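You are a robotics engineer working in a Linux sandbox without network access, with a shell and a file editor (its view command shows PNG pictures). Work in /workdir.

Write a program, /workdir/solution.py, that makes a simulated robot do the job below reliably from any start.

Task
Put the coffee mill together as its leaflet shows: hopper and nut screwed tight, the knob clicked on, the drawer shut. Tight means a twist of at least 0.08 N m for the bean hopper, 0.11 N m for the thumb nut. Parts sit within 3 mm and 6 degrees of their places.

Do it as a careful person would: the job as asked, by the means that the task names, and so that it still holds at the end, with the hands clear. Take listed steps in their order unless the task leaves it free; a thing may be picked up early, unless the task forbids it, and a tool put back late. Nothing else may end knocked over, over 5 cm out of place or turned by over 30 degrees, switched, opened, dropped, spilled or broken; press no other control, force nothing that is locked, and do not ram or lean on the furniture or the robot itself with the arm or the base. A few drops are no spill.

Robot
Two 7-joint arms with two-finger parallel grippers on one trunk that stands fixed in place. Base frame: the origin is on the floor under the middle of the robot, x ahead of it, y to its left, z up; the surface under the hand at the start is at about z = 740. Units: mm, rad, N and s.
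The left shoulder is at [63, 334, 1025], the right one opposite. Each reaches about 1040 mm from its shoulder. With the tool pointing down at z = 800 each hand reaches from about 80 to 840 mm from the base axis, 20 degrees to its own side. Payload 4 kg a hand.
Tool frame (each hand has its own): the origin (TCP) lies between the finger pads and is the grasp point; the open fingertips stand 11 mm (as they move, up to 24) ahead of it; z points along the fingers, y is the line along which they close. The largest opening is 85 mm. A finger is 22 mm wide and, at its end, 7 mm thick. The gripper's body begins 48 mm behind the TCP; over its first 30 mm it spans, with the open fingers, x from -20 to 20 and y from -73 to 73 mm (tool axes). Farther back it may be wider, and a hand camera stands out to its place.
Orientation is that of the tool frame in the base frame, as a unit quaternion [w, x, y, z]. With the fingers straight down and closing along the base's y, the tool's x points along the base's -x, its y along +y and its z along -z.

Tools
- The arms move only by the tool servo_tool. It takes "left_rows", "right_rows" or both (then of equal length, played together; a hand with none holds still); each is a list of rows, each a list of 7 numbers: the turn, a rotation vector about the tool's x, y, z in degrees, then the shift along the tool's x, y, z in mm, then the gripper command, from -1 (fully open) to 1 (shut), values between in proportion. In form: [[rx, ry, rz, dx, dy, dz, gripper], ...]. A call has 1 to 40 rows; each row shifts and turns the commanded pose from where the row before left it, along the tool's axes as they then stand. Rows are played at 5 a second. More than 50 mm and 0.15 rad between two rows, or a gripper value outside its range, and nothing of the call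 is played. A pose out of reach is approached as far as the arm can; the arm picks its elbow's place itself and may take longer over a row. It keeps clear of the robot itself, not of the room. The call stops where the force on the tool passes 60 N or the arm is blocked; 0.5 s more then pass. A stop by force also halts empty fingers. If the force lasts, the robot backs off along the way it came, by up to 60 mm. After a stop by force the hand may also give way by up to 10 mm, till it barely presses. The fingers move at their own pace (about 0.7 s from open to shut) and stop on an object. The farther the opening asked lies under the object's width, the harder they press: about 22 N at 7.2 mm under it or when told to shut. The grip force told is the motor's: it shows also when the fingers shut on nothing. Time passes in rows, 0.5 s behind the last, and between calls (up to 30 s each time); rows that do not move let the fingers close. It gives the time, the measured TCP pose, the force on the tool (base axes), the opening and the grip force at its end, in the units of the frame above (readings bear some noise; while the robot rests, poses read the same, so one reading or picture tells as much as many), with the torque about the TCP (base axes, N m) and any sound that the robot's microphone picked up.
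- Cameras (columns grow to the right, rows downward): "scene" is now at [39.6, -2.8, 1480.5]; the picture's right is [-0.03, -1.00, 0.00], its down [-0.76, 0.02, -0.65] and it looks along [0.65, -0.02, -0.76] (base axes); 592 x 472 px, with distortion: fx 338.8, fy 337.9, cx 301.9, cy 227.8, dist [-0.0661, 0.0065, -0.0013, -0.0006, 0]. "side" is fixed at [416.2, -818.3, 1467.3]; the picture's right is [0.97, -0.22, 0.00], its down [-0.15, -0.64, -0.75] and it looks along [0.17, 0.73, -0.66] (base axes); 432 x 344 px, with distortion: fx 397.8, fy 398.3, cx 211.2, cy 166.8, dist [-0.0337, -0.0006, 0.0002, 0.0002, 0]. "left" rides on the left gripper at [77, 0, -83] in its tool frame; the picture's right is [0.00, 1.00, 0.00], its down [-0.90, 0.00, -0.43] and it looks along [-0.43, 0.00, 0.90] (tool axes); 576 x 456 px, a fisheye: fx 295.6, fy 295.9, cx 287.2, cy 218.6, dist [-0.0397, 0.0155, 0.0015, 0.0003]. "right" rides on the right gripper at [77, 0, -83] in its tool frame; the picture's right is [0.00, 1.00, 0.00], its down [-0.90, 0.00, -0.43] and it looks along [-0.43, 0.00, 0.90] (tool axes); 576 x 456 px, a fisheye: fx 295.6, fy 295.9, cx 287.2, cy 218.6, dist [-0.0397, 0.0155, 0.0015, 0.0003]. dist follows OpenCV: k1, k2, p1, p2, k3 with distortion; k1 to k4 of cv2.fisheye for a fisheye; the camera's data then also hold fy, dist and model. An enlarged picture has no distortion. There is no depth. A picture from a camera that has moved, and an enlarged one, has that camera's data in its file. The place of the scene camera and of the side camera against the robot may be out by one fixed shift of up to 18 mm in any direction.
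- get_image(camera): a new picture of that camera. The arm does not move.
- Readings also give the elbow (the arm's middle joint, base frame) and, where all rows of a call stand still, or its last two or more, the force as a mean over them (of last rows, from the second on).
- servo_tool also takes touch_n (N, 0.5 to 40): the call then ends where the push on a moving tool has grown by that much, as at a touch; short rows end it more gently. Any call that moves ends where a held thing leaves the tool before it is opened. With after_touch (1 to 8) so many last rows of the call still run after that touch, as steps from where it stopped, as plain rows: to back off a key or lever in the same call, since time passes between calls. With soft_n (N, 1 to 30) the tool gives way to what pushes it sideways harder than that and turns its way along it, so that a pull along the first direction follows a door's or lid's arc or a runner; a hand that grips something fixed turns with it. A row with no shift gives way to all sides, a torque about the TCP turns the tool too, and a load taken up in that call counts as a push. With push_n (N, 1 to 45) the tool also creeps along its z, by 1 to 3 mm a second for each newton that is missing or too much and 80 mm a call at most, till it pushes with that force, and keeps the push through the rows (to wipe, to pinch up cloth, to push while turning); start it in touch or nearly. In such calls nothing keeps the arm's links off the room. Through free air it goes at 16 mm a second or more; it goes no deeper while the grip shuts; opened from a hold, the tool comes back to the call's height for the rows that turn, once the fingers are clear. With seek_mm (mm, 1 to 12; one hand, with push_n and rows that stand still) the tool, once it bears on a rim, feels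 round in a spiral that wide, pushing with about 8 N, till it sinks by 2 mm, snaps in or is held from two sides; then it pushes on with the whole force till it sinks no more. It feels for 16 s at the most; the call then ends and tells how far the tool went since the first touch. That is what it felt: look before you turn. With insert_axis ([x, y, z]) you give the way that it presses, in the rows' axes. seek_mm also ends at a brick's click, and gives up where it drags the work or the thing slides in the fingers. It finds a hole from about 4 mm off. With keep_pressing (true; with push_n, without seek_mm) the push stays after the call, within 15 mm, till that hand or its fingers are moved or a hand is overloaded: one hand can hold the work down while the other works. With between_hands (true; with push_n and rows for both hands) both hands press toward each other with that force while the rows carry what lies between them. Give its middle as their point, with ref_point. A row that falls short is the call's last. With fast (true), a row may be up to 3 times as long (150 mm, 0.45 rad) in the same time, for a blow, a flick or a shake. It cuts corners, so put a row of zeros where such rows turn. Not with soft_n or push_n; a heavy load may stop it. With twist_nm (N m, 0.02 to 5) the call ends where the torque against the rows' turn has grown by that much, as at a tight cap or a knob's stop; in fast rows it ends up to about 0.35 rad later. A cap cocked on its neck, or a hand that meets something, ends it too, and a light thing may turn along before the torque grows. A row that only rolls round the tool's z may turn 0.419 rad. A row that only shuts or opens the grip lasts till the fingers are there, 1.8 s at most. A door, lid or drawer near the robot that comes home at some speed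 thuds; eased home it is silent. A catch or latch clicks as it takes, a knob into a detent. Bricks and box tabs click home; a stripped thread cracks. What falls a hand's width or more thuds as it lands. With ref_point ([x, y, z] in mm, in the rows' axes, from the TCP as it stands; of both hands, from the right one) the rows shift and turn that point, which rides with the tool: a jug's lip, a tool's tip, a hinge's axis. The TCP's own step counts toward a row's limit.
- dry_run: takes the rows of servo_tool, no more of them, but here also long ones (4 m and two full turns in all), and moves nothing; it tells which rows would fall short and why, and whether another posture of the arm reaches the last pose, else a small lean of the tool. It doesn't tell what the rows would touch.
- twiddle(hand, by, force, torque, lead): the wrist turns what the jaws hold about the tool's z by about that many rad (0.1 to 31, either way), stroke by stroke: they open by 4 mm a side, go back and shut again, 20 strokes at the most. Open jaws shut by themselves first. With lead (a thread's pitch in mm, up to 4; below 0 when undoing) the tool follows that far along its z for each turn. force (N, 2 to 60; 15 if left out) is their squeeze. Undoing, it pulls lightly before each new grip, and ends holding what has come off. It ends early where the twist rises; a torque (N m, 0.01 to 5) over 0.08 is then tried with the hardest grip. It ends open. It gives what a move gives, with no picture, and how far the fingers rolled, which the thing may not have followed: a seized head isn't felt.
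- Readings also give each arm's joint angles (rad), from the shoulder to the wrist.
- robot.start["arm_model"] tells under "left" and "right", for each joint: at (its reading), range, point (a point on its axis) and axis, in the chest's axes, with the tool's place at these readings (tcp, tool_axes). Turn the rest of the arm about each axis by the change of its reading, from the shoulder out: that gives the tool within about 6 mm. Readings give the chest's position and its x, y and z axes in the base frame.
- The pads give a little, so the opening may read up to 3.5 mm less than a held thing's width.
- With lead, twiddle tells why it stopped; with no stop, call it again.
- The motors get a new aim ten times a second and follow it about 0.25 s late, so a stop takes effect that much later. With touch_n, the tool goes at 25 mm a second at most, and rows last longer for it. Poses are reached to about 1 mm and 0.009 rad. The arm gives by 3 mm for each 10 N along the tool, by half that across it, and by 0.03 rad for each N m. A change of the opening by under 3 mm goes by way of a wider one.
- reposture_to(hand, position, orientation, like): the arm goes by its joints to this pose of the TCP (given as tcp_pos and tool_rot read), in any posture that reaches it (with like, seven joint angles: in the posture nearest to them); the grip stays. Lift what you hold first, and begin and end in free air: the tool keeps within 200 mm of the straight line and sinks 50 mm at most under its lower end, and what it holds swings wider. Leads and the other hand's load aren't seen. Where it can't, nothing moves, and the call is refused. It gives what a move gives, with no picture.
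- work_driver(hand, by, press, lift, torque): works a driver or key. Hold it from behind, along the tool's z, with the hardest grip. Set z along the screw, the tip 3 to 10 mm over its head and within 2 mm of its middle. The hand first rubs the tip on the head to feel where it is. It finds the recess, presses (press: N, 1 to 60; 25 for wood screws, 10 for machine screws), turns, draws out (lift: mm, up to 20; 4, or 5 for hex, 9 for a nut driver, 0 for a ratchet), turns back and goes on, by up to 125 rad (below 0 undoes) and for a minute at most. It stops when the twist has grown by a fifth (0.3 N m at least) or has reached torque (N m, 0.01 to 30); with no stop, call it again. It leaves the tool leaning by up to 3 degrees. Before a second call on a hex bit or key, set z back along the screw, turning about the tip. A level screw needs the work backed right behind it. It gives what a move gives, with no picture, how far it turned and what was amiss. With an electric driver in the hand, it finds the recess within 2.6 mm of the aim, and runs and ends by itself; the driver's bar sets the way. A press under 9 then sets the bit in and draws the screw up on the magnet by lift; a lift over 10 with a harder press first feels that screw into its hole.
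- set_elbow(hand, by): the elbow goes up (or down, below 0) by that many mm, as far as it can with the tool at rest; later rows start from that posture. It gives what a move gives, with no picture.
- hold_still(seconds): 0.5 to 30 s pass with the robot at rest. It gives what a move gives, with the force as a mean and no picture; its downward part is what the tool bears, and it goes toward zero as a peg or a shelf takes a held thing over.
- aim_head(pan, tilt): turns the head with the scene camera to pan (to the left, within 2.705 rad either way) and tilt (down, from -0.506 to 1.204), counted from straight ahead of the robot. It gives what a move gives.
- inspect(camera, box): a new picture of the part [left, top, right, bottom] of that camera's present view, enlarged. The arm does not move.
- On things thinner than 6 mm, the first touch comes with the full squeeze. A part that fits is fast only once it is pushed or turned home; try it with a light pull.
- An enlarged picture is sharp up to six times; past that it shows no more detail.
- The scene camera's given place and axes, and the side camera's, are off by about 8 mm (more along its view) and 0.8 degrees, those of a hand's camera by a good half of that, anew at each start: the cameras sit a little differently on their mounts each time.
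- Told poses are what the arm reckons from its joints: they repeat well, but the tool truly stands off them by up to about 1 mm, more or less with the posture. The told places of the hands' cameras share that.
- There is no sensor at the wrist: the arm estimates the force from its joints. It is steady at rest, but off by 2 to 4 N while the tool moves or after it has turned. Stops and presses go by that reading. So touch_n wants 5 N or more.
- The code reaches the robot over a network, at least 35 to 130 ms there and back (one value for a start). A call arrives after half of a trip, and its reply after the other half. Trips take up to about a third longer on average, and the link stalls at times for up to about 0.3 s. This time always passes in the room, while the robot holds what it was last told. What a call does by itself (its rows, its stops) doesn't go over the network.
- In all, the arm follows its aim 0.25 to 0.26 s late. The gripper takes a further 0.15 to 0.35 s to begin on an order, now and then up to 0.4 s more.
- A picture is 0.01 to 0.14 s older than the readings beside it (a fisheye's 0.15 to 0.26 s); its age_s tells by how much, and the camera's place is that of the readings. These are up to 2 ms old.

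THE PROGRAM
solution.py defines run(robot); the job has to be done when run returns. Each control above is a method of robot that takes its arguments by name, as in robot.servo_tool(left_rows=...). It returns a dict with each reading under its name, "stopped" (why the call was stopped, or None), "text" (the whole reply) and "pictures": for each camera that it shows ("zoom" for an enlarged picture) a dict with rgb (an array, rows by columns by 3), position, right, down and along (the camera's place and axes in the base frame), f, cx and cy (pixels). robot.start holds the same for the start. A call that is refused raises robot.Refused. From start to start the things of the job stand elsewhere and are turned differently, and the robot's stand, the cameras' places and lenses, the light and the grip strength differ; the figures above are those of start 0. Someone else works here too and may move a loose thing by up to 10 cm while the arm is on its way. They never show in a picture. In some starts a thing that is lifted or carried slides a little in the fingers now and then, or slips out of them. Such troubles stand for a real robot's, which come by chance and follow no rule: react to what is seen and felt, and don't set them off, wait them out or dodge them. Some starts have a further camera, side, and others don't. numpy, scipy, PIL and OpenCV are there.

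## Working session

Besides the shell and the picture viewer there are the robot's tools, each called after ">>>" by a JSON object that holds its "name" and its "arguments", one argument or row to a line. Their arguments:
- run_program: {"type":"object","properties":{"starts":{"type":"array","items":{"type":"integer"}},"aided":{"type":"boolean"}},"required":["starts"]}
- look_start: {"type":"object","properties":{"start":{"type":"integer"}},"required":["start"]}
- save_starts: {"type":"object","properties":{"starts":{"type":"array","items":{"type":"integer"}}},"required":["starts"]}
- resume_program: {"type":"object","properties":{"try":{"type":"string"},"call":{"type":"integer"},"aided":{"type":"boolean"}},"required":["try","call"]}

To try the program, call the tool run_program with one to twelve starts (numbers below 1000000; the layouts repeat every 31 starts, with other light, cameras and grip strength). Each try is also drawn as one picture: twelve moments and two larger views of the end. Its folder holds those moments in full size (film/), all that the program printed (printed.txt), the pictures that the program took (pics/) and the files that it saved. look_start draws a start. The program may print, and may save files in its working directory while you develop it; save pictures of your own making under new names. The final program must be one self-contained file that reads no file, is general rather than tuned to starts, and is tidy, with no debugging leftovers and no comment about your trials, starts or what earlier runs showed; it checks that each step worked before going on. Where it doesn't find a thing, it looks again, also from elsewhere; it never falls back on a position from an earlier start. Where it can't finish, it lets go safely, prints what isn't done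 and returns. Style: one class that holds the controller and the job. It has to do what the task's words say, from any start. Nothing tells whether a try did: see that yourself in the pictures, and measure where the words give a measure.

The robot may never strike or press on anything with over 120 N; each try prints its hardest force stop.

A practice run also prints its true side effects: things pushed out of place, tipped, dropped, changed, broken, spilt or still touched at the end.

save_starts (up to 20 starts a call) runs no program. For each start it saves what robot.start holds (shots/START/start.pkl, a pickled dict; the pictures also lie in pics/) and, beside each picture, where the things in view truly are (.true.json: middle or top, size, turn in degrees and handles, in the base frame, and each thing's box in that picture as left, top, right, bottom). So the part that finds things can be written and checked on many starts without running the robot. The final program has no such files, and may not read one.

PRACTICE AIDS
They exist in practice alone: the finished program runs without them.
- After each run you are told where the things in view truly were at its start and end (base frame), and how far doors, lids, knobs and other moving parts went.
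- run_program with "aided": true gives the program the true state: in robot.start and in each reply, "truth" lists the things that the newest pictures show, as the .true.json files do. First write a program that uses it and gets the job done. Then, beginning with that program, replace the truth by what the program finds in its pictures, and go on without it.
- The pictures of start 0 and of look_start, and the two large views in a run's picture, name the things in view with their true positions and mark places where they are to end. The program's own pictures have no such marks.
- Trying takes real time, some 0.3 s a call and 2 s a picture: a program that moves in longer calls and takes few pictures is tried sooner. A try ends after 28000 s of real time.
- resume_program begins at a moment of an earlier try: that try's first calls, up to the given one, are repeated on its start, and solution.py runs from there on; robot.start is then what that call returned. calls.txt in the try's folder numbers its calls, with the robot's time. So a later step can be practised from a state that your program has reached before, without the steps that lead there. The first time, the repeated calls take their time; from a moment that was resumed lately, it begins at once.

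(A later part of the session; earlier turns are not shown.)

```bash
cd /workdir && cat src/c_arm.py src/e_ctl.py
```

```text
# ---------------------------------------------------------------- the arms

HANDS = ('left', 'right')
SIDE = {'left': 1, 'right': -1}
OTHER = {'left': 'right', 'right': 'left'}
SHOULDER = {hand: np.array([60.0, 330.0 * SIDE[hand], 1025.0]) for hand in HANDS}
UPPER_ARM, FOREARM, WRIST_TO_TCP = 420.9, 314.4, 309.4
SIDE_ROOM = {'left': 420.0, 'right': 650.0}
BOARD_TO_WALL, LINK_WIDTH = 840.0, 85.0
WIDEST = 85.0
MOST_CALLS, ATTEMPTS = 2500, 5
CAMERA_SLANT = 25.5
CAMERA_AXES = np.c_[[0, 1, 0], [-0.90283, 0, -0.43], [-0.43, 0, 0.90283]]
TOLD_MOUNT = {'left': pose((76.8, -0.1, -84.2), CAMERA_AXES), 'right': pose((76.8, -0.1, -82.9), CAMERA_AXES)}


def posture(hand, T):
    """With the elbow up: the room (about mm) that the joints leave at a tool pose, the last joint's angle, and how
    far the arm stands out to its side."""
    wrist = T[:3, 3] - WRIST_TO_TCP * T[:3, 2]
    span = np.linalg.norm(wrist - SHOULDER[hand])
    way = (wrist - SHOULDER[hand]) / span
    up = unit(Z - way[2] * way)
    along = min((UPPER_ARM ** 2 - FOREARM ** 2 + span ** 2) / (2 * span), UPPER_ARM - 1)
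    rise = np.sqrt(UPPER_ARM ** 2 - along ** 2)
    forearm = unit((span - along) * way - rise * up)
    bend = angle_between(forearm, T[:3, 2])
    hinge = np.cross(forearm, T[:3, 2])
    roll = -SIDE[hand] * np.degrees(np.arctan2(hinge @ T[:3, 0], -hinge @ T[:3, 1]))
    elbow_out = SIDE[hand] * (SHOULDER[hand] + along * way + rise * up)[1] + rise * np.sin(np.radians(0.18 * roll))
    room = min(728 - span, span - 290, 3 * (114 - bend), 3 * (bend - 20), 2 * (150 - abs(roll)),
               200 + wrist[1] * SIDE[hand], wrist[0] - 170)
    return room, roll, max(elbow_out, wrist[1] * SIDE[hand], T[1, 3] * SIDE[hand])


def fingertip(opening):
    """How far the fingertips stand ahead of the TCP."""
    return np.interp(opening, [0, 20, 40, 60, 85], [24.3, 23.6, 21.6, 18.2, 11.2])


def hand_points(opening):
    """Points on the outside of the gripper, its camera and the wrist, in the tool frame."""
    tip, half = fingertip(opening), opening / 2
    slabs = [(11, half, half + 7.5, tip), (11, half, half + 7.5, tip - 10), (11, half, half + 12, tip - 20),
             (11, half, half + 15, tip - 32), (19, half * 0.8, half + 21, tip - 44), (20, 0, 62 + half / 4, -50),
             (20, 0, 62 + half / 4, -65), (20, 0, 62 + half / 4, -80)]
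    points = [(x, side * y, z) for wide, near, far, z in slabs for x in (-wide, 0, wide) for side in (-1, 1)
              for y in np.linspace(near, far, 2 + int((far - near) / 15))]
    points += [(r * np.cos(t), r * np.sin(t), z) for r, z in ((38, -80), (40, -110), (47, -145), (47, -190), (47, -250))
               for t in np.radians(np.arange(0, 360, 30))]
    points += [(x, y, z) for x, z in ((45, -85), (62, -86), (78, -78), (94, -70), (106, -98), (80, -150), (80, -190))
               for y in (-22, 0, 22)]
    return np.array(points)


def fingers(opening):
    """A model of the two fingers and their links, in the tool frame."""
    tip, half = fingertip(opening), opening / 2
    side = [(half, tip), (half + 7.5, tip), (half + 15, tip - 32), (half + 24, tip - 44), (64, -70), (0, -70), (0, -48),
            (half * 0.8, -48), (half, tip - 38)]
    across = pose(rotation=np.c_[Y, Z, X])
    return [prism(np.multiply(side, (sign, 1)), -13, 13, across) for sign in (-1, 1)]


def finger_plates(opening):
    """The bright side plates of the fingers that the hand's camera sees."""
    half = (opening + np.interp(opening, [0, 20, 50, 85], [-0.65, 0.77, 0.2, 0])) / 2
    end = fingertip(opening) - 5.2 + np.interp(opening, [0, 20, 50, 85], [-0.29, 0.66, 1.24, 0])
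    return [box((12.29, 12.3), (sign * (half + 0.95), sign * (half + 5.96)), (end - 33.7, end)) for sign in (-1, 1)]


def pad_points(opening):
    """Points that lie close together all over the ends of the fingers, in the tool frame."""
    return np.array([(x, side * (opening / 2 + y), fingertip(opening) - z) for side in (-1, 1)
                     for x in np.linspace(-11, 11, 7) for y in (0, 3.7, 7.5) for z in (0, 5, 10, 16, 22)])


@functools.lru_cache(None)
def grips(name, handy):
    """The ways to hold a part, best first: the tool's pose in the part's frame, the width held and how poor a grip
    that is. The handy ones are those with which it can be fitted."""
    found = []
    for rank, (point, width, closings, depth) in enumerate(HOLDS[name][:1] if handy else HOLDS[name]):
        ends = pad_points(width + 3)
        most = 15 if name == 'case' else 45 if handy else 180
        for closing, lean, less in itertools.product(closings, {*range(-most, most + 1, 15), -7, 7}, (0, 2.5, 5)):
            T = shift(*point) @ turn(Z, closing) @ turn(Y, lean) @ DOWN @ shift(z=depth - less - fingertip(width))
            if not inside(MODEL[name], apply(T, np.vstack([ends, ends + Z]))).any():
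                found.append((T, width, 5 * rank + abs(lean) / (5 if handy else 15) + 2 * less))
    return sorted(found, key=lambda option: option[2])


def hull_distance(points, T, hull):
    q, nearest = apply(inv(T), points), np.inf
    for low, high, radius in hull:
        beyond = np.maximum(low - q, q - high)
        across = np.linalg.norm(np.maximum(beyond[:, :2], 0), axis=1) + np.minimum(beyond[:, :2].max(1), 0) - radius
        gap = np.hypot(np.maximum(across, 0), np.maximum(beyond[:, 2], 0)) + np.minimum(np.maximum(across, beyond[:, 2]), 0)
        nearest = min(nearest, gap.min())
    return nearest


def glide(hand, start, goal, step, turn_step=7.5):
    """Poses on the straight way from start to goal, rolling the way round that the last joint allows."""
    tip = swing(start[:3, 2], goal[:3, 2])
    lean = rotvec(tip)
    roll = rotvec(inv(tip @ start) @ goal)[2]

    def at(share, roll):
        rotation = turn(lean + 1e-12, share * np.linalg.norm(lean)) @ start @ turn(Z, share * roll)
        return pose(start[:3, 3] + share * (goal[:3, 3] - start[:3, 3]), rotation[:3, :3])

    angles = np.unwrap([posture(hand, at(share, roll))[1] for share in np.linspace(0, 1, 9)], period=360)
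    if abs(angles[-1]) > 185:
        roll -= 360 * np.sign(roll) if abs(roll) > 60 else 0
    distance, bend = np.linalg.norm(goal[:3, 3] - start[:3, 3]), np.linalg.norm(lean)
    count = int(np.ceil(max(distance / step, np.hypot(bend, roll) / turn_step, 1)))
    return [at((i + 1) / count, roll) for i in range(count)]


class CoffeeMillJob:
    """The two-arm controller and the job of putting the coffee mill together."""

    def __init__(self, robot):
        self.robot = robot
        self.now = dict(robot.start)
        self.asked = {hand: WIDEST for hand in HANDS}
        self.lens = robot.start['pictures']
        self.mount = dict(TOLD_MOUNT)
        self.neutral = {hand: 0.0 for hand in HANDS}
        self.held = {hand: None for hand in HANDS}
        self.pinched = {hand: 0.0 for hand in HANDS}
        self.side_room = dict(SIDE_ROOM)
        self.steadying = self.fork = None
        self.places = {}
        self.last_seen = {}
        self.joined = []
        self.fixtures = []
        self.calls = 0

    # ------------------------------------------------------------ readings and plain moves

    def call(self, tool, **arguments):
        self.calls += 1
        if self.calls > MOST_CALLS:
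            raise TimeoutError('the job takes too many steps')
        reply = getattr(self.robot, tool)(**arguments)
        self.now.update(reply)
        for hand in HANDS:
            if self.held[hand] and self.opening(hand) < max(self.pinched[hand] - 9, min(self.pinched[hand] / 2, 2.5)):
                self.lose(hand)
        return reply

    def lose(self, hand):
        name, grip = self.held[hand]
        self.held[hand], self.last_seen[name] = None, apply(self.tcp(hand) @ grip, MIDDLE[name])
        raise RuntimeError(f'the {name} slipped out of the fingers')

    def tcp(self, hand):
        w, x, y, z = self.now[hand + '_tool_rot']
        return pose(self.now[hand + '_tcp_pos'], Rotation.from_quat([x, y, z, w]).as_matrix())

    def opening(self, hand):
        return self.now[hand + '_opening']

    def force(self, hand):
        return np.array(self.now[hand + '_wrist_force'], float)

    def rows(self, hand, poses, rest=0):
        grip = float(np.clip(1 - 2 * self.asked[hand] / WIDEST, -1, 1))
        steps = [inv(a) @ b for a, b in zip([self.tcp(hand), *poses], poses)] + [np.eye(4)] * rest
        return [[*map(float, rotvec(step)), *map(float, step[:3, 3]), grip] for step in steps]

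    def play(self, hand, poses, rest=0, **options):
        """Takes the tool through these poses, then stands for `rest` rows. Ends early where the arm does."""
        for first in range(0, max(len(poses), 1), 32):
            part, last = poses[first:first + 32], first + 32 >= len(poses)
            reply = self.call('servo_tool', **{hand + '_rows': self.rows(hand, part, rest * last)}, **options)
            if reply['stopped'] or last or not self.is_at(hand, part[-1], 5, 1.0):
                return reply

    def is_at(self, hand, T, mm=4.0, degrees=2.0):
        miss = inv(T) @ self.tcp(hand)
        return np.linalg.norm(miss[:3, 3]) < mm and np.linalg.norm(rotvec(miss)) < degrees

    def move(self, hand, goal, step=35.0, rest=0, **options):
        return self.play(hand, glide(hand, self.tcp(hand), goal, step), rest, **options)

    def set_opening(self, hand, width):
        self.asked[hand] = float(np.clip(width, 0, WIDEST))
        return self.play(hand, [], rest=1)

    # ------------------------------------------------------------ finding a way

    def room(self, hand, T):
        room, _, outmost = posture(hand, T)
        return min(room, self.side_room[hand] - outmost)

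    def obstacles(self, skip=()):
        parts = [(T, HULL[name]) for name, T in self.places.items() if name not in skip]
        return parts + self.fixtures

    def body(self, hand, opening=None):
        """Points on the hand and on what it holds, in the tool frame."""
        points = hand_points(self.opening(hand) if opening is None else opening)
        if self.held[hand]:
            name, grip = self.held[hand]
            points = np.vstack([points, apply(grip, SKIN[name])])
        return points

    def clearance(self, hand, poses, points, skip=()):
        """The least gap between these tool points, at these poses, and the table, the things and the other hand."""
        points = np.vstack([apply(T, points) for T in poses])
        other = hull_distance(points, self.tcp(OTHER[hand]), [slab((-50, 105), (-80, 80), (-350, -45))]) - 15
        low = points[points[:, 2] < TABLE + 330]
        gaps = [hull_distance(low, *obstacle) for obstacle in self.obstacles(skip)] if len(low) else []
        return min(points[:, 2].min() - TABLE, other, *gaps)

    def within_reach(self, hand, T, height):
        """T raised to a height and drawn toward the shoulder as far as the arm needs."""
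        T = shift(z=max(0.0, height - T[2, 3])) @ T
        inward = unit((SHOULDER[hand] - T[:3, 3]) * [1, 1, 0])
        return max((pose(d * inward) @ T for d in range(0, 200, 20)), key=lambda P: min(self.room(hand, P), 5))

    def route(self, hand, goal, step=40.0):
        """The lowest way to the goal that keeps clear of everything, else the clearest."""
        start, points = self.tcp(hand), self.body(hand)
        wanted = min(25.0, *(self.clearance(hand, [T], points) - 1 for T in (start, goal)))
        needed = min(0.0, *(self.room(hand, T) for T in (start, goal))) - 5
        neutral = tool_pose((start[:3, 3] + goal[:3, 3]) / 2, 180)
        best, best_merit = None, -np.inf
        for by_way_of in ([], [neutral]):
            for height in (0, 860, 900, 940, 980, 1020, 1060, 1100):
                stops = [start, *(self.within_reach(hand, T, height) for T in (start, *by_way_of, goal)), goal]
                legs = [(a, b) for a, b in zip(stops, stops[1:]) if not np.allclose(a, b)] or [(start, goal)]
                fine = [T for a, b in legs for T in glide(hand, a, b, 15.0)]
                merit = (min(self.clearance(hand, fine, points) - wanted, 0)
                         + 0.3 * min(min(self.room(hand, T) for T in fine[::2]) - needed, 0))
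                if merit > best_merit:
                    best, best_merit = legs, merit
                if merit >= 0:
                    break
            if best_merit >= 0:
                break
        return [T for a, b in best for T in glide(hand, a, b, step)]

    def travel(self, hand, goal, rest=0):
        """Takes the tool to a pose by a clear way, with the other hand out of it; false if it does not get there."""
        other = OTHER[hand]
        if other != self.steadying and not np.allclose(goal, self.home(hand)) and not self.is_at(other, self.home(other), 30, 20):
            self.travel(other, self.home(other))
        for _ in range(2):
            self.play(hand, self.route(hand, goal), rest)
            way = unit(apply(self.tcp(hand), -WRIST_TO_TCP * Z) - SHOULDER[hand])
            elbow = np.array(self.now[hand + '_elbow']) - SHOULDER[hand]
            if angle_between(np.cross(way, elbow), np.cross(way, Z)) > 35:
                self.call('set_elbow', hand=hand, by=300)
            if self.is_at(hand, goal):
                return True
        return False

    def reach(self, hand, goal, rest=0):
        if not self.travel(hand, goal, rest):
            raise RuntimeError(f'the {hand} hand did not get where it was sent')

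    def home(self, hand):
        return tool_pose((330, 300 * SIDE[hand], 1040), 180)

    def unwind(self, hand):
        """Brings the wrist to the middle of its range and the elbow up."""
        self.move(hand, pose(self.home(hand)[:3, 3] + [70, -40 * SIDE[hand], 30], self.tcp(hand)[:3, :3]))
        for _ in range(2):
            roll = -SIDE[hand] * np.degrees(self.now[hand + '_joint angles'][6])
            count = int(abs(roll) / 20) + 1
            self.play(hand, [self.tcp(hand) @ turn(Z, roll * (i + 1) / count) for i in range(count)])
            self.call('set_elbow', hand=hand, by=300)
        self.move(hand, self.home(hand))

    # ------------------------------------------------------------ pictures

    def look(self, hand, points, margin=1.1):
        """An enlarged picture from the hand's camera that holds these points, with the camera's true pose."""
        q = apply(inv(self.tcp(hand) @ self.mount[hand]), points)
        lens = self.lens[hand]
        off_axis = np.arctan2(np.hypot(q[:, 0], q[:, 1]), q[:, 2])[:, None]
        uv = unit(q[:, :2]) * off_axis * (1 + lens['dist'][0] * off_axis ** 2) * lens['f'] + [lens['cx'], lens['cy']]
        size = np.array(lens['rgb'].shape[1::-1])
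        half = np.clip(np.ptp(uv, axis=0).max() * margin / 2, 48, 170)
        middle = np.clip((uv.min(0) + uv.max(0)) / 2, half + 1, size - half - 1)
        picture = self.call('inspect', camera=hand, box=[int(v) for v in (*(middle - half), *(middle + half))])
        picture = picture['pictures']['zoom']
        axes = Rotation.from_matrix(np.c_[picture['right'], picture['down'], picture['along']]).as_matrix()
        tool = pose(picture['position'], axes) @ inv(TOLD_MOUNT[hand])
        screens = [(fingers(self.opening(hand)), tool)]
        if self.held[hand]:
            screens.append((MODEL[self.held[hand][0]], tool @ self.held[hand][1]))
        return dict(rgb=picture['rgb'], f=picture['f'], centre=np.array([picture['cx'], picture['cy']]), cache={},
                    tool=tool, eye=tool @ self.mount[hand], screens=screens, neutral=self.neutral[hand])

    def look_at(self, hand, target, radius):
        across = (self.tcp(hand) @ self.mount[hand])[:3, :2].T
        return self.look(hand, target + radius * np.vstack([across, -across]))

    def vantage(self, hand, target, distance, azimuth, elevation, above, inverted):
        """The tool pose whose camera sees the target along this way, some degrees above the picture's middle."""
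        slant = (CAMERA_SLANT - above) * (1 if inverted else -1)
        rotation = tool_pose((0, 0, 0), azimuth + 180 * inverted, 90 - elevation + slant, azimuth)[:3, :3]
        return pose(target - rotation @ apply(self.mount[hand] @ turn(X, above), distance * Z), rotation)

    def vantages(self, hand, target, radius, count, skip=(), nearest=180.0, elevations=(50, 65, 80)):
        """Tool poses with a free sight of the target, from ways that differ as much as they can."""
        body, options = self.body(hand), []
        q = apply(inv(self.mount[hand]), body[body[:, 2] > -50])
        masked = np.degrees(np.arctan2(-q[:, 1], q[:, 2])).max()
        others = self.obstacles(skip)
        for elevation, azimuth, inverted in itertools.product(elevations, range(0, 360, 30), (False, True)):
            for distance in max(nearest, 2.8 * radius) + np.array([0, 50, 110, 180]):
                spread = np.degrees(radius / distance)
                above = np.clip(masked + spread + 2, 5, max(5, 38 - spread))
                T = self.vantage(hand, target, distance, azimuth, elevation, above, inverted)
                if self.room(hand, T) > 3 and self.clearance(hand, [T], body) > 25:
                    way = unit((T @ self.mount[hand])[:3, 3] - target)
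                    sight = target + np.outer(np.arange(radius, distance, 8), way)
                    free = min([hull_distance(sight, *other) for other in others], default=99)
                    effort = np.linalg.norm(rotvec(inv(self.tcp(hand)) @ T))
                    options.append((T, way, 2 * min(free - min(radius, 20), 0) - distance / 8 - effort / 25 - tilt(T @ DOWN) / 6))
                    break
        chosen = []
        for _ in range(min(count, len(options))):
            chosen.append(max(options, key=lambda o: o[2] + min([55] + [angle_between(o[1], c[1]) for c in chosen])))
        return sorted((T for T, _, _ in chosen), key=lambda T: abs(posture(hand, T)[1] - posture(hand, self.tcp(hand))[1]))

    def watch(self, hand, target, radius, count, skip=(), **limits):
        """Pictures of the room round a point from several sides."""
        views = []
        for T in self.vantages(hand, target, radius, count, skip, **limits):
            self.travel(hand, T, rest=2)
            views.append(self.look_at(hand, target, radius))
        return views

    def overview(self, hand, spots):
        """Wide pictures from high above these spots of the table."""
        views = []
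        for x, y in spots:
            target = np.array([x, y, TABLE])
            for elevation in (90, 80, 70, 60):
                T = self.vantage(hand, target, 430, heading(target - SHOULDER[hand]) / 2, elevation, 14, True)
                if self.room(hand, T) > 3:
                    self.travel(hand, T, rest=1)
                    break
            views.append(self.look_at(hand, target, 200))
        self.neutral[hand] = np.median([warmth(view)[20:440:12, ::12] for view in views])
        return [dict(view, neutral=self.neutral[hand]) for view in views]

    def calibrate(self, hand):
        """Finds where the hand's camera truly sits from how it sees the fingers at four openings."""
        pairs = []
        for width in (WIDEST, 50, 20, 0):
            self.set_opening(hand, width)
            self.play(hand, [], rest=3)
            tip, opening = fingertip(width), width if width in (0, WIDEST) else self.opening(hand)
            for side in (-1, 1) if width > 30 else (0,):
                corners = [(x, side * (width / 2 + 4) + y, tip + z) for x in (-11, 11) for y in (-12, 12) for z in (4, -42)]
                view = self.look(hand, apply(self.tcp(hand), corners))
                pairs.append((finger_plates(opening), dict(view, eye=self.mount[hand])))
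        self.set_opening(hand, WIDEST)
        shifts = grid(1, 13, 13, 15)
        merits = sum(edge_merits(model, np.eye(4), [view], shifts, 0.6, 3) for model, view in pairs)
        T, share = fit(pairs, pose(shifts[merits.argmax()]), (3, 3, 3, 1, 1, 1), (1.5, 1.5, 1, 1, 0.7, 0.5, 0.3, 0.2, 0.15))
        if share > 0.5:
            self.mount[hand] = inv(T) @ self.mount[hand]
        say('calibrated', hand, round(share, 2))
```

```bash
cd /workdir && cat src/f_find.py src/g_hold.py
```

```text
    # ------------------------------------------------------------ finding the parts

    def survey(self):
        """Wide pictures of the whole bench."""
        views = []
        for hand in HANDS:
            spots = [(x, SIDE[hand] * y) for x, ys in ((470, (400, 250, 85)), (720, (85, 250, 400))) for y in ys]
            views += self.overview(hand, spots)
        return views

    def find_boards(self, views):
        """Notes the two parts boards, the leaflet that stands behind the right one and the wall to the left."""
        boards = []
        self.cover_known(views)
        for _, T in scan('board', views, *BENCH, False):
            if len(boards) < 2 and all(np.linalg.norm((T - other)[:3, 3]) > 240 for other in boards):
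                boards.append(settle('board', T, views, (), (6, 4, 3, 2, 1.3), (10, 10, 0.3, 0.1, 0.1, 3))[0])
        if len(boards) < 2:
            raise RuntimeError('the parts boards were not found')
        right, left = sorted(boards, key=lambda T: T[1, 3])
        self.fixtures = [(right, RIGHT_BOARD), (left, LEFT_BOARD), (right, LEAFLET)]
        self.side_room['left'] = max(SIDE_ROOM['left'], right[1, 3] + BOARD_TO_WALL - LINK_WIDTH)

    def cover_known(self, views):
        for view in views:
            for finger in np.split(hand_points(WIDEST)[:60].reshape(5, 3, 2, 2, 3), 2, axis=2):
                cover(view, apply(view['tool'], finger.reshape(-1, 3) * [1.2, 1, 1]))
            for T, _ in self.fixtures[2:]:
                cover(view, apply(T, LEAFLET_FACE))
            for name, T in self.places.items():
                cover(view, apply(T, SKIN[name]))

    def find_parts(self, views):
        """Notes roughly where the parts are; each hides its place from the search for the next."""
        for group in SEARCH_ORDER:
            self.cover_known(views)
            options = [(merit, T, name) for name in group for merit, T in scan(name, views, *BENCH, False)]
            for merit, T, name in sorted(options, key=lambda option: -option[0]):
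                apart = [np.linalg.norm(apply(T, MIDDLE[name]) - self.middle(other)) > 24 for other in self.places]
                if name not in self.places and merit > LEAST_MERIT and all(apart):
                    self.places[name] = T
                    say('survey', name, round(merit, 2), self.middle(name), self.true(name))

    def middle(self, name):
        return apply(self.places[name], MIDDLE[name])

    def nearer_hand(self, point):
        return 'left' if point[1] > 0 else 'right'

    def forget(self, name):
        self.last_seen[name] = self.middle(name)
        del self.places[name]

    def leads(self, name):
        """Poses at which a part may be: its noted place, then the likeliest round where it was last, then anywhere."""
        for _ in ALIKE:
            if name in self.places:
                yield self.places[name]
        for near in (True, False) if name in self.last_seen else (False,):
            if near:
                spot, reach = np.clip(self.last_seen[name][:2], *np.transpose([(330, 800), (-480, 480)])), (190, 190)
                views = self.overview(self.nearer_hand(spot), spot + np.array([(-60, -80), (-60, 80), (70, 80), (70, -80)]))
            else:
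                (spot, reach), views = BENCH, self.survey()
            self.cover_known(views)
            for fallen in (False, True):
                for merit, T in scan(name, views, spot, reach, fallen)[:2]:
                    say('  lead', name, near, fallen, round(merit, 2), apply(T, MIDDLE[name]), self.true(name))
                    if merit > LEAST_MERIT:
                        yield T

    def locate(self, name):
        """Finds a loose part's exact pose; gives the hand that saw it and its pictures."""
        for T in self.leads(name):
            self.places[name] = T
            spot = self.middle(name)
            hand = self.nearer_hand(spot)
            views = self.watch(hand, spot, RADIUS[name] + 14, 3, skip=[name])
            if spot[2] > TABLE + 75:
                T, share = self.refine(name, views)
                sureness, seen = share / SURE[name], name
            else:
                T, sureness, seen = self.identify(name, views, spot)
            say('locate', name, hand, seen, round(sureness, 2), apply(T, MIDDLE[seen]), round(heading(T[:3, 0])), round(tilt(T)), self.true(name))
            self.forget(name)
            if sureness > LEAST_SURENESS:
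                if seen in self.places:
                    self.places[name] = self.places[seen]
                self.places[seen] = T
                if seen == name:
                    return hand, views
        raise RuntimeError(f'the {name} was not found')

    def identify(self, name, views, spot):
        """The pose, sureness and name of the part at a spot: this one or one that looks like it."""
        names = [other for other in ALIKE if other not in self.joined] if name in ALIKE else [name]
        options = []
        for fallen in (False, True):
            options += [(*recognise(other, views, spot, self.screens(name), fallen), other) for other in names]
            if max(sureness for _, sureness, _ in options) > 1.25:
                break
        return max(options, key=lambda option: option[1])

    # ------------------------------------------------------------ measuring parts

    def screens(self, name):
        """The models and poses of the other parts that stand near enough to hide some of this one."""
        return [(MODEL[other], T) for other, T in self.places.items() if other != name
                and np.linalg.norm(self.middle(other) - self.middle(name)) < RADIUS[other] + RADIUS[name] + 40]

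    def refine(self, name, views, reach=(6, 6, 3), slack=(3, 3, 3, 4, 4, 8)):
        """The pose of a part that fits these pictures best, near its noted place, and the share of its edges seen."""
        T, screens = self.places[name], self.screens(name)
        shifts = grid(1.5, *reach)
        T = pose(shifts[edge_merits(MODEL[name], T, views, shifts, 1.2, np.clip(RADIUS[name] / 10, 2, 6), screens).argmax()]) @ T
        return settle(name, T, views, screens, (2, 1.3, 0.8, 0.5, 0.35), slack)

    def move_mill(self, T):
        change = T @ inv(self.places['case'])
        self.places.update({name: change @ self.places[name] for name in self.joined})

    def measure_mill(self, hand):
        """Measures the case anew with this hand's camera; the parts on it go along."""
        for wide in (False, True):
            if wide:
                self.find_mill(hand)
            views = self.watch(hand, apply(self.places['case'], 70 * Z), 85, 2, skip=self.joined)
            options, before = [], self.places['case']
            for angle in (0, -9, 9, -18, 18, -30):
                self.move_mill(before @ turn(Z, angle))
                options.append(self.refine('case', views, (9, 9, 0), (4, 4, 0.6, 0.1, 0.1, 4)))
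                if options[-1][1] > 1.3 * SURE['case']:
                    break
            T, share = max(options, key=lambda option: option[1])
            say('mill', hand, round(share, 2), T[:3, 3], round(heading(T[:3, 0]), 1), self.true('case'))
            self.move_mill(levelled(T) if share > LEAST_SURENESS * SURE['case'] else before)
            if share > LEAST_SURENESS * SURE['case']:
                return
        raise RuntimeError('the mill was not found')

    def find_mill(self, hand):
        """Looks for the mill round where it was, as after someone has shifted it."""
        before = self.places['case']
        views = self.overview(hand, before[:2, 3] + np.array([(0, -90), (70, 0), (0, 90)]))
        for _, T in scan('case', views, before[:2, 3], (130, 130), False)[:1]:
            self.move_mill(levelled(min((T @ turn(Z, a) for a in SQUARE_ON), key=lambda P: angle_between(P[:3, 0], before[:3, 0]))))

    def measure(self, hand, name, above=0):
        """Measures a part on the mill, which may stand this far above its noted place; false if it is not there."""
        focus, radius = (100 * Z, 30) if name == 'spindle' else (MIDDLE[name], RADIUS[name] + 8)
        elevations = (50, 65) if name in ('ring', 'crank') else (25, 35, 50)
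        views = self.watch(hand, apply(self.places[name], focus + above / 4 * Z), radius + above / 3, 2, skip=self.joined + [name],
                           nearest=150, elevations=elevations)
        before, options = self.places[name], []
        for height in {0, above / 2}:
            self.places[name] = shift(z=height) @ before
            if name in SPINS:
                self.places[name] = self.refine(name, views, (3, 3, height + 3), (2, 2, 2, 0.7, 0.7, 0.1))[0]
                self.places[name] = spun(name, self.places[name], views, self.screens(name))
            options.append(self.refine(name, views, (3, 3, 0 if name in SPINS else height + 3), (2, 2, 2, 1, 1, 6)))
        self.places[name] = before
        T, share = max(options, key=lambda option: option[1])
        say('  measure', name, hand, round(share, 2), (inv(self.places['case']) @ T)[:3, 3], round(heading(T[:3, 0]), 1), round(tilt(T), 1), self.true(name))
        if share > LEAST_SURENESS * SURE[name]:
            self.places[name] = T
        return share > LEAST_SURENESS * SURE[name]

    # ------------------------------------------------------------ choosing grips and places

    def grasp_cost(self, hand, name, T, width):
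        """How poor the room is for the arm and the hand at this grasp; infinite where they cannot be."""
        room = self.room(hand, T) if T[2, 2] < 0.5 else -1
        room = min(room, self.room(hand, T @ shift(z=-45))) if room > 0 else room
        if room < 0:
            return np.inf
        opened = min(width + 12, WIDEST)
        points = np.vstack([hand_points(opened), pad_points(opened)[::5], pad_points(width)[::5]])
        gap = self.clearance(hand, [T, T @ shift(z=-20), T @ shift(z=-45)], points, skip=[name])
        return np.inf if gap < 0.3 else max(0, 40 - room) / 8 + 3 * max(0, 2 - gap) + max(0, 8 - gap) / 4

    def best_goal(self, hand, name, grip, width, goals, limit=np.inf):
        """Of these poses of a part, each with a penalty, the best for a hand that holds it so, and its cost."""
        best = None
        for goal, penalty in goals:
            if penalty < limit and (goal @ grip)[2, 2] < 0.5:
                cost = penalty + abs(posture(hand, goal @ grip)[1]) / 100
                cost += self.grasp_cost(hand, name, goal @ grip, width) if cost < limit else 0
                best, limit = (goal, cost) if cost < limit else (best, limit)
        return best, limit

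    def choose_grip(self, hands, name, goals, handy):
        """The best hand, grip and width for taking a part to one of these goals, or None."""
        best, lowest = None, np.inf
        for (grip, width, poorness), hand in itertools.product(grips(name, handy), hands):
            start = self.places[name] @ grip
            cost = poorness + 4 * hands.index(hand) + angle_between(start[:3, 2], -Z) / 15
            if cost < lowest and abs(start[2, 1]) < 0.6:
                cost += self.grasp_cost(hand, name, start, width) + abs(posture(hand, start)[1]) / 100
                goal, more = self.best_goal(hand, name, grip, width, goals, lowest - cost) if cost < lowest else (None, 0)
                if goal is not None:
                    best, lowest = (hand, grip, width), cost + more
        return best

    def gaps(self, points, skip):
        """The least distances of these points from the loose things and from the fixtures."""
        loose = [(T, HULL[name]) for name, T in self.places.items() if name not in skip]
        return [min([hull_distance(points, *thing) for thing in things], default=np.inf) for things in (loose, self.fixtures)]

    def mill_places(self):
        """Poses of the case near the robot with room all round it and for the drawer before it, with penalties."""
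        foot = np.vstack([grid(11, 66, 66, 0) + z * Z for z in (5, 45)])
        way = grid(12, 48, 60, 0) + [0, -125, 20]
        options = []
        for (x, y), swivel in itertools.product(grid(20, 60, 180), (0, -25, 25, -50, 50)):
            T = shift(420 + x, y, TABLE) @ turn(Z, swivel - 90)
            loose, fixed = self.gaps(apply(T, foot), ['case'])
            if min(loose, fixed) > 10:
                ahead = min(self.gaps(apply(T, way), ['case', 'drawer']))
                options.append((T, abs(x) / 12 + abs(y) / 25 + abs(swivel) / 8 + max(0, 60 - loose) / 3 + max(0, 25 - ahead)))
        return sorted(options, key=lambda option: option[1])[:12]

    def free_spots(self, name):
        """Clear, level spots within easy reach, some way apart, each with a penalty."""
        options = []
        for x, y in grid(30, 150, 420) + (510, 0):
            offsets = [np.abs(apply(inv(T), (x, y, TABLE)))[:2] - BOARD[1][:2] for T, _ in self.fixtures[:2]]
            beyond = min(offset.max() for offset in offsets)
            point = np.array([x, y, TABLE + BOARD[1][2] * (beyond < 0)])
            gap = min(self.gaps(point + np.outer((20, 50), Z), [name])[0],
                      *(hull_distance(point[None] + 5 * Z, T, hull[1:] or hull) for T, hull in self.fixtures)) - RADIUS[name]
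            if abs(beyond) > RADIUS[name] + 6 and gap > 15 and -400 < y < self.side_room['left']:
                options.append((point, max(0, 70 - gap) / 5 + np.hypot(x - 450, abs(y) - 200) / 80))
        chosen = []
        for point, penalty in sorted(options, key=lambda option: option[1]):
            if len(chosen) < 10 and all(np.linalg.norm(point - other) > 100 for other, _ in chosen):
                chosen.append((point, penalty))
        return chosen

    def rests(self, name, now, leaning):
        """Poses in which to lay a part down for a new grip: upright, or leaning less than it does now."""
        leans = [turn(axis, a) for axis in (X, Y) for a in (-90, -60, 60, 90) if abs(a) < tilt(now) - 30] if leaning else [np.eye(4)]
        wanted = heading(self.places['case'][:3, 0]) if name == 'drawer' else None
        goals = []
        for (spot, penalty), yaw, lean in itertools.product(self.free_spots(name), range(0, 360, 30), leans):
            T = shift(z=spot[2] - TABLE) @ resting(name, turn(Z, heading(now[:3, 0]) + yaw) @ lean, spot)
            askew = 0 if wanted is None else abs(wrap(heading(T[:3, 0]) - wanted)) / 10
            goals.append((T, penalty + askew + abs(tilt(T) - 90) / 10 * leaning + np.linalg.norm((T - now)[:2, 3]) / 150))
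        return sorted(goals, key=lambda goal: goal[1])

    # ------------------------------------------------------------ picking up and putting down

    def held_pose(self, hand):
        return self.tcp(hand) @ self.held[hand][1]

    def check_grip(self, hand):
        """Measures how the held part sits in the fingers, where it may have slid or swung."""
        name, grip = self.held[hand]
        self.play(hand, [], rest=2)
        view = self.look(hand, apply(self.tcp(hand) @ grip, SKIN[name]), 1.4)
        view = dict(view, eye=self.mount[hand], screens=[(fingers(self.opening(hand)), np.eye(4))])
        pinch = shift(z=fingertip(self.opening(hand)) - 6)
        model, spacing = placed(MODEL[name], inv(pinch) @ grip), np.clip(RADIUS[name] / 20, 1.0, 3)
        reaches, shifts = (1.5, 1, 0.7, 0.5, 0.35, 0.25), grid(1, 12, 0, 12)
        T, share = fit([(model, view)], pinch, (1.0, 0.5, 1.0, 1.5, 3, 2), reaches, spacing)
        slides = []
        for angle in range(-48, 49, 6):
            merits = edge_merits(model, pinch @ turn(Y, angle), [view], shifts, 0.7, 2 * spacing)
            slides.append((merits.max(), pose(shifts[merits.argmax()]) @ pinch @ turn(Y, angle)))
        for _, start in sorted(slides, key=lambda option: -option[0])[:3]:
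            slid, its_share = fit([(model, view)], start, (3, 0.5, 3, 1.5, 5, 2), reaches, spacing)
            T, share = (slid, its_share) if its_share > 1.12 * share else (T, share)
        say('  grip', name, round(share, 2), (T - pinch)[:3, 3], rotvec(T), 'opening', self.opening(hand))
        if share < LEAST_GRIP_SHARE:
            raise RuntimeError(f'the {name} does not sit in the fingers as it should')
        self.held[hand] = name, T @ inv(pinch) @ grip

    def pick(self, hand, name, grip, width, views):
        """Takes hold of a part and lifts it, after a last look from just above it."""
        self.asked[hand] = min(width + 24, WIDEST)
        self.reach(hand, self.places[name] @ grip @ shift(z=-45), rest=2)
        view = self.look_at(hand, self.middle(name), RADIUS[name] + 6)
        share = self.refine(name, [view], (0, 0, 0), (0.7,) * 6)[1]
        say('  last look', round(share, 2), 'tool', round(angle_between((self.places[name] @ grip)[:3, 2], -Z)), 'lean', round(angle_between(grip[:3, 2], -Z)), width)
        if share < 0.6 * SURE[name]:
            self.forget(name)
            raise RuntimeError(f'the {name} is no longer where it was')
        self.places[name] = T = self.refine(name, views + [view] * 2, (0, 0, 0), (1, 1, 1, 1, 1, 2))[0]
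        goal = T @ grip
        self.asked[hand] = min(width + 12, WIDEST)
        self.move(hand, goal @ shift(z=-30), rest=2)
        for _ in range(2):
            if not self.is_at(hand, goal, 2.0):
                self.move(hand, goal, step=6, rest=1, touch_n=7)
        if not self.is_at(hand, goal, 3.0):
            raise RuntimeError(f'the fingers met something beside the {name}')
        self.set_opening(hand, 0)
        self.play(hand, [], rest=2)
        say('  shut', self.opening(hand), width, self.now[hand + '_gripper_force'], (inv(goal) @ self.tcp(hand))[:3, 3], self.force(hand))
        if abs(self.opening(hand) - width) > 3.6:
            raise RuntimeError(f'the fingers missed the {name}')
        off_centre = apply(inv(self.tcp(hand)) @ goal, fingertip(width) * Z)[1]
        self.held[hand], self.pinched[hand] = (name, shift(y=-off_centre) @ inv(self.tcp(hand)) @ T), self.opening(hand)
        del self.places[name]
        self.lift_clear(hand)
        self.check_grip(hand)

    def lift_clear(self, hand):
        """Raises the held part straight up till it is free of what it stood in."""
        name, grip = self.held[hand]
        near = self.obstacles([other for other in self.places if other not in self.joined])
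        rises = [rise for rise in range(30, 140, 10)
                 if all(hull_distance(apply(shift(z=rise) @ self.held_pose(hand), SKIN[name]), *thing) > 5 for thing in near)]
        self.move(hand, shift(z=min(rises, default=30)) @ self.tcp(hand), step=10)

    def carry_to(self, hand, T, **options):
        """Moves the held part straight to a pose."""
        return self.move(hand, T @ inv(self.held[hand][1]), **options)

    def bring_over(self, hand, goals, height):
        """Carries the held part to a height over the best of these poses, and gives that pose."""
        for _ in range(3):
            name, grip = self.held[hand]
            goal = self.best_goal(hand, name, grip, self.pinched[hand], goals)[0]
            if goal is None:
                raise RuntimeError(f'the {name} cannot be put in place as it is held')
            self.reach(hand, shift(z=height) @ goal @ inv(grip))
            self.check_grip(hand)
            change = inv(grip) @ self.held[hand][1]
            if np.linalg.norm(change[:3, 3]) < 3 and np.linalg.norm(rotvec(change)) < 4:
                break
        return goal

    def lower(self, hand, goal, beyond):
        """Lowers the held part onto a pose till it touches; gives how far above that it stops."""
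        for _ in range(2):
            self.carry_to(hand, shift(z=-beyond) @ goal, step=2.5, rest=1, touch_n=6)
            left = (self.held_pose(hand) - goal)[2, 3]
            say('  lowered', (self.held_pose(hand) - goal)[:3, 3], self.force(hand))
            if left < 2.5:
                break
        return left

    def release(self, hand):
        name = self.held[hand][0]
        self.places[name], self.held[hand] = self.held_pose(hand), None
        self.draw_back(hand)

    def draw_back(self, hand):
        self.set_opening(hand, self.opening(hand) + 12)
        self.move(hand, self.tcp(hand) @ shift(z=-45), step=15)

    def set_down(self, hand, goals):
        goal = self.bring_over(hand, goals, 25)
        self.carry_to(hand, shift(z=5) @ goal, step=10, rest=1)
        self.lower(hand, goal, 2)
        self.release(hand)

    def fetch(self, name, goals):
        """Takes up a part so that it can go to one of the goals, laying it down for a new grip where it must."""
        for _ in range(5):
            hand, views = self.locate(name)
            plan, rests = self.choose_grip([hand, OTHER[hand]], name, goals(), True), None
            for leaning in (False, True):
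                if not plan:
                    rests = self.rests(name, self.places[name], leaning)
                    plan = self.choose_grip([hand, OTHER[hand]], name, rests, False)
            if not plan:
                raise RuntimeError(f'no grip was found for the {name}')
            say('plan', name, plan[0], 'staged' if rests else 'direct', round(self.now['clock']))
            if plan[0] != hand:
                hand, views = plan[0], self.watch(plan[0], self.middle(name), RADIUS[name] + 14, 2, skip=[name])
                self.places[name] = self.refine(name, views)[0]
            self.pick(hand, name, *plan[1:], views)
            if not rests:
                return hand
            self.set_down(hand, rests)
        raise RuntimeError(f'the {name} could not be taken up the right way')

    def free_hands(self):
        """Lays down whatever a hand still holds and takes both hands out of the way."""
        self.steadying = None
        for hand in sorted(HANDS, key=lambda hand: -self.tcp(hand)[2, 3]):
            if self.held[hand]:
                with contextlib.suppress(RuntimeError):
                    self.lift_clear(hand)
                    self.lay_aside(hand)
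            elif not self.is_at(hand, self.home(hand), 30, 20) and self.clearance(hand, [self.tcp(hand)], self.body(hand)) < 15:
                self.draw_back(hand)
            self.asked[hand] = self.opening(hand) if self.held[hand] is None else 0.0
            self.travel(hand, self.home(hand))
            if not self.held[hand]:
                self.set_opening(hand, WIDEST)

    def lay_aside(self, hand):
        """Puts the held part on a free spot, upright if it can, else as it hangs."""
        name, now = self.held[hand][0], self.held_pose(hand)
        as_it_hangs = [(shift(z=spot[2] - TABLE) @ resting(name, turn(Z, yaw) @ pose(rotation=now[:3, :3]), spot), 20 + penalty)
                       for spot, penalty in self.free_spots(name) for yaw in range(0, 360, 45)]
        goal = self.best_goal(hand, *self.held[hand], self.pinched[hand], self.rests(name, now, False) + as_it_hangs)[0]
        goal = as_it_hangs[0][0] if goal is None else goal
        self.travel(hand, shift(z=25) @ goal @ inv(self.held[hand][1]))
        self.lower(hand, goal, 2)
        self.release(hand)
```

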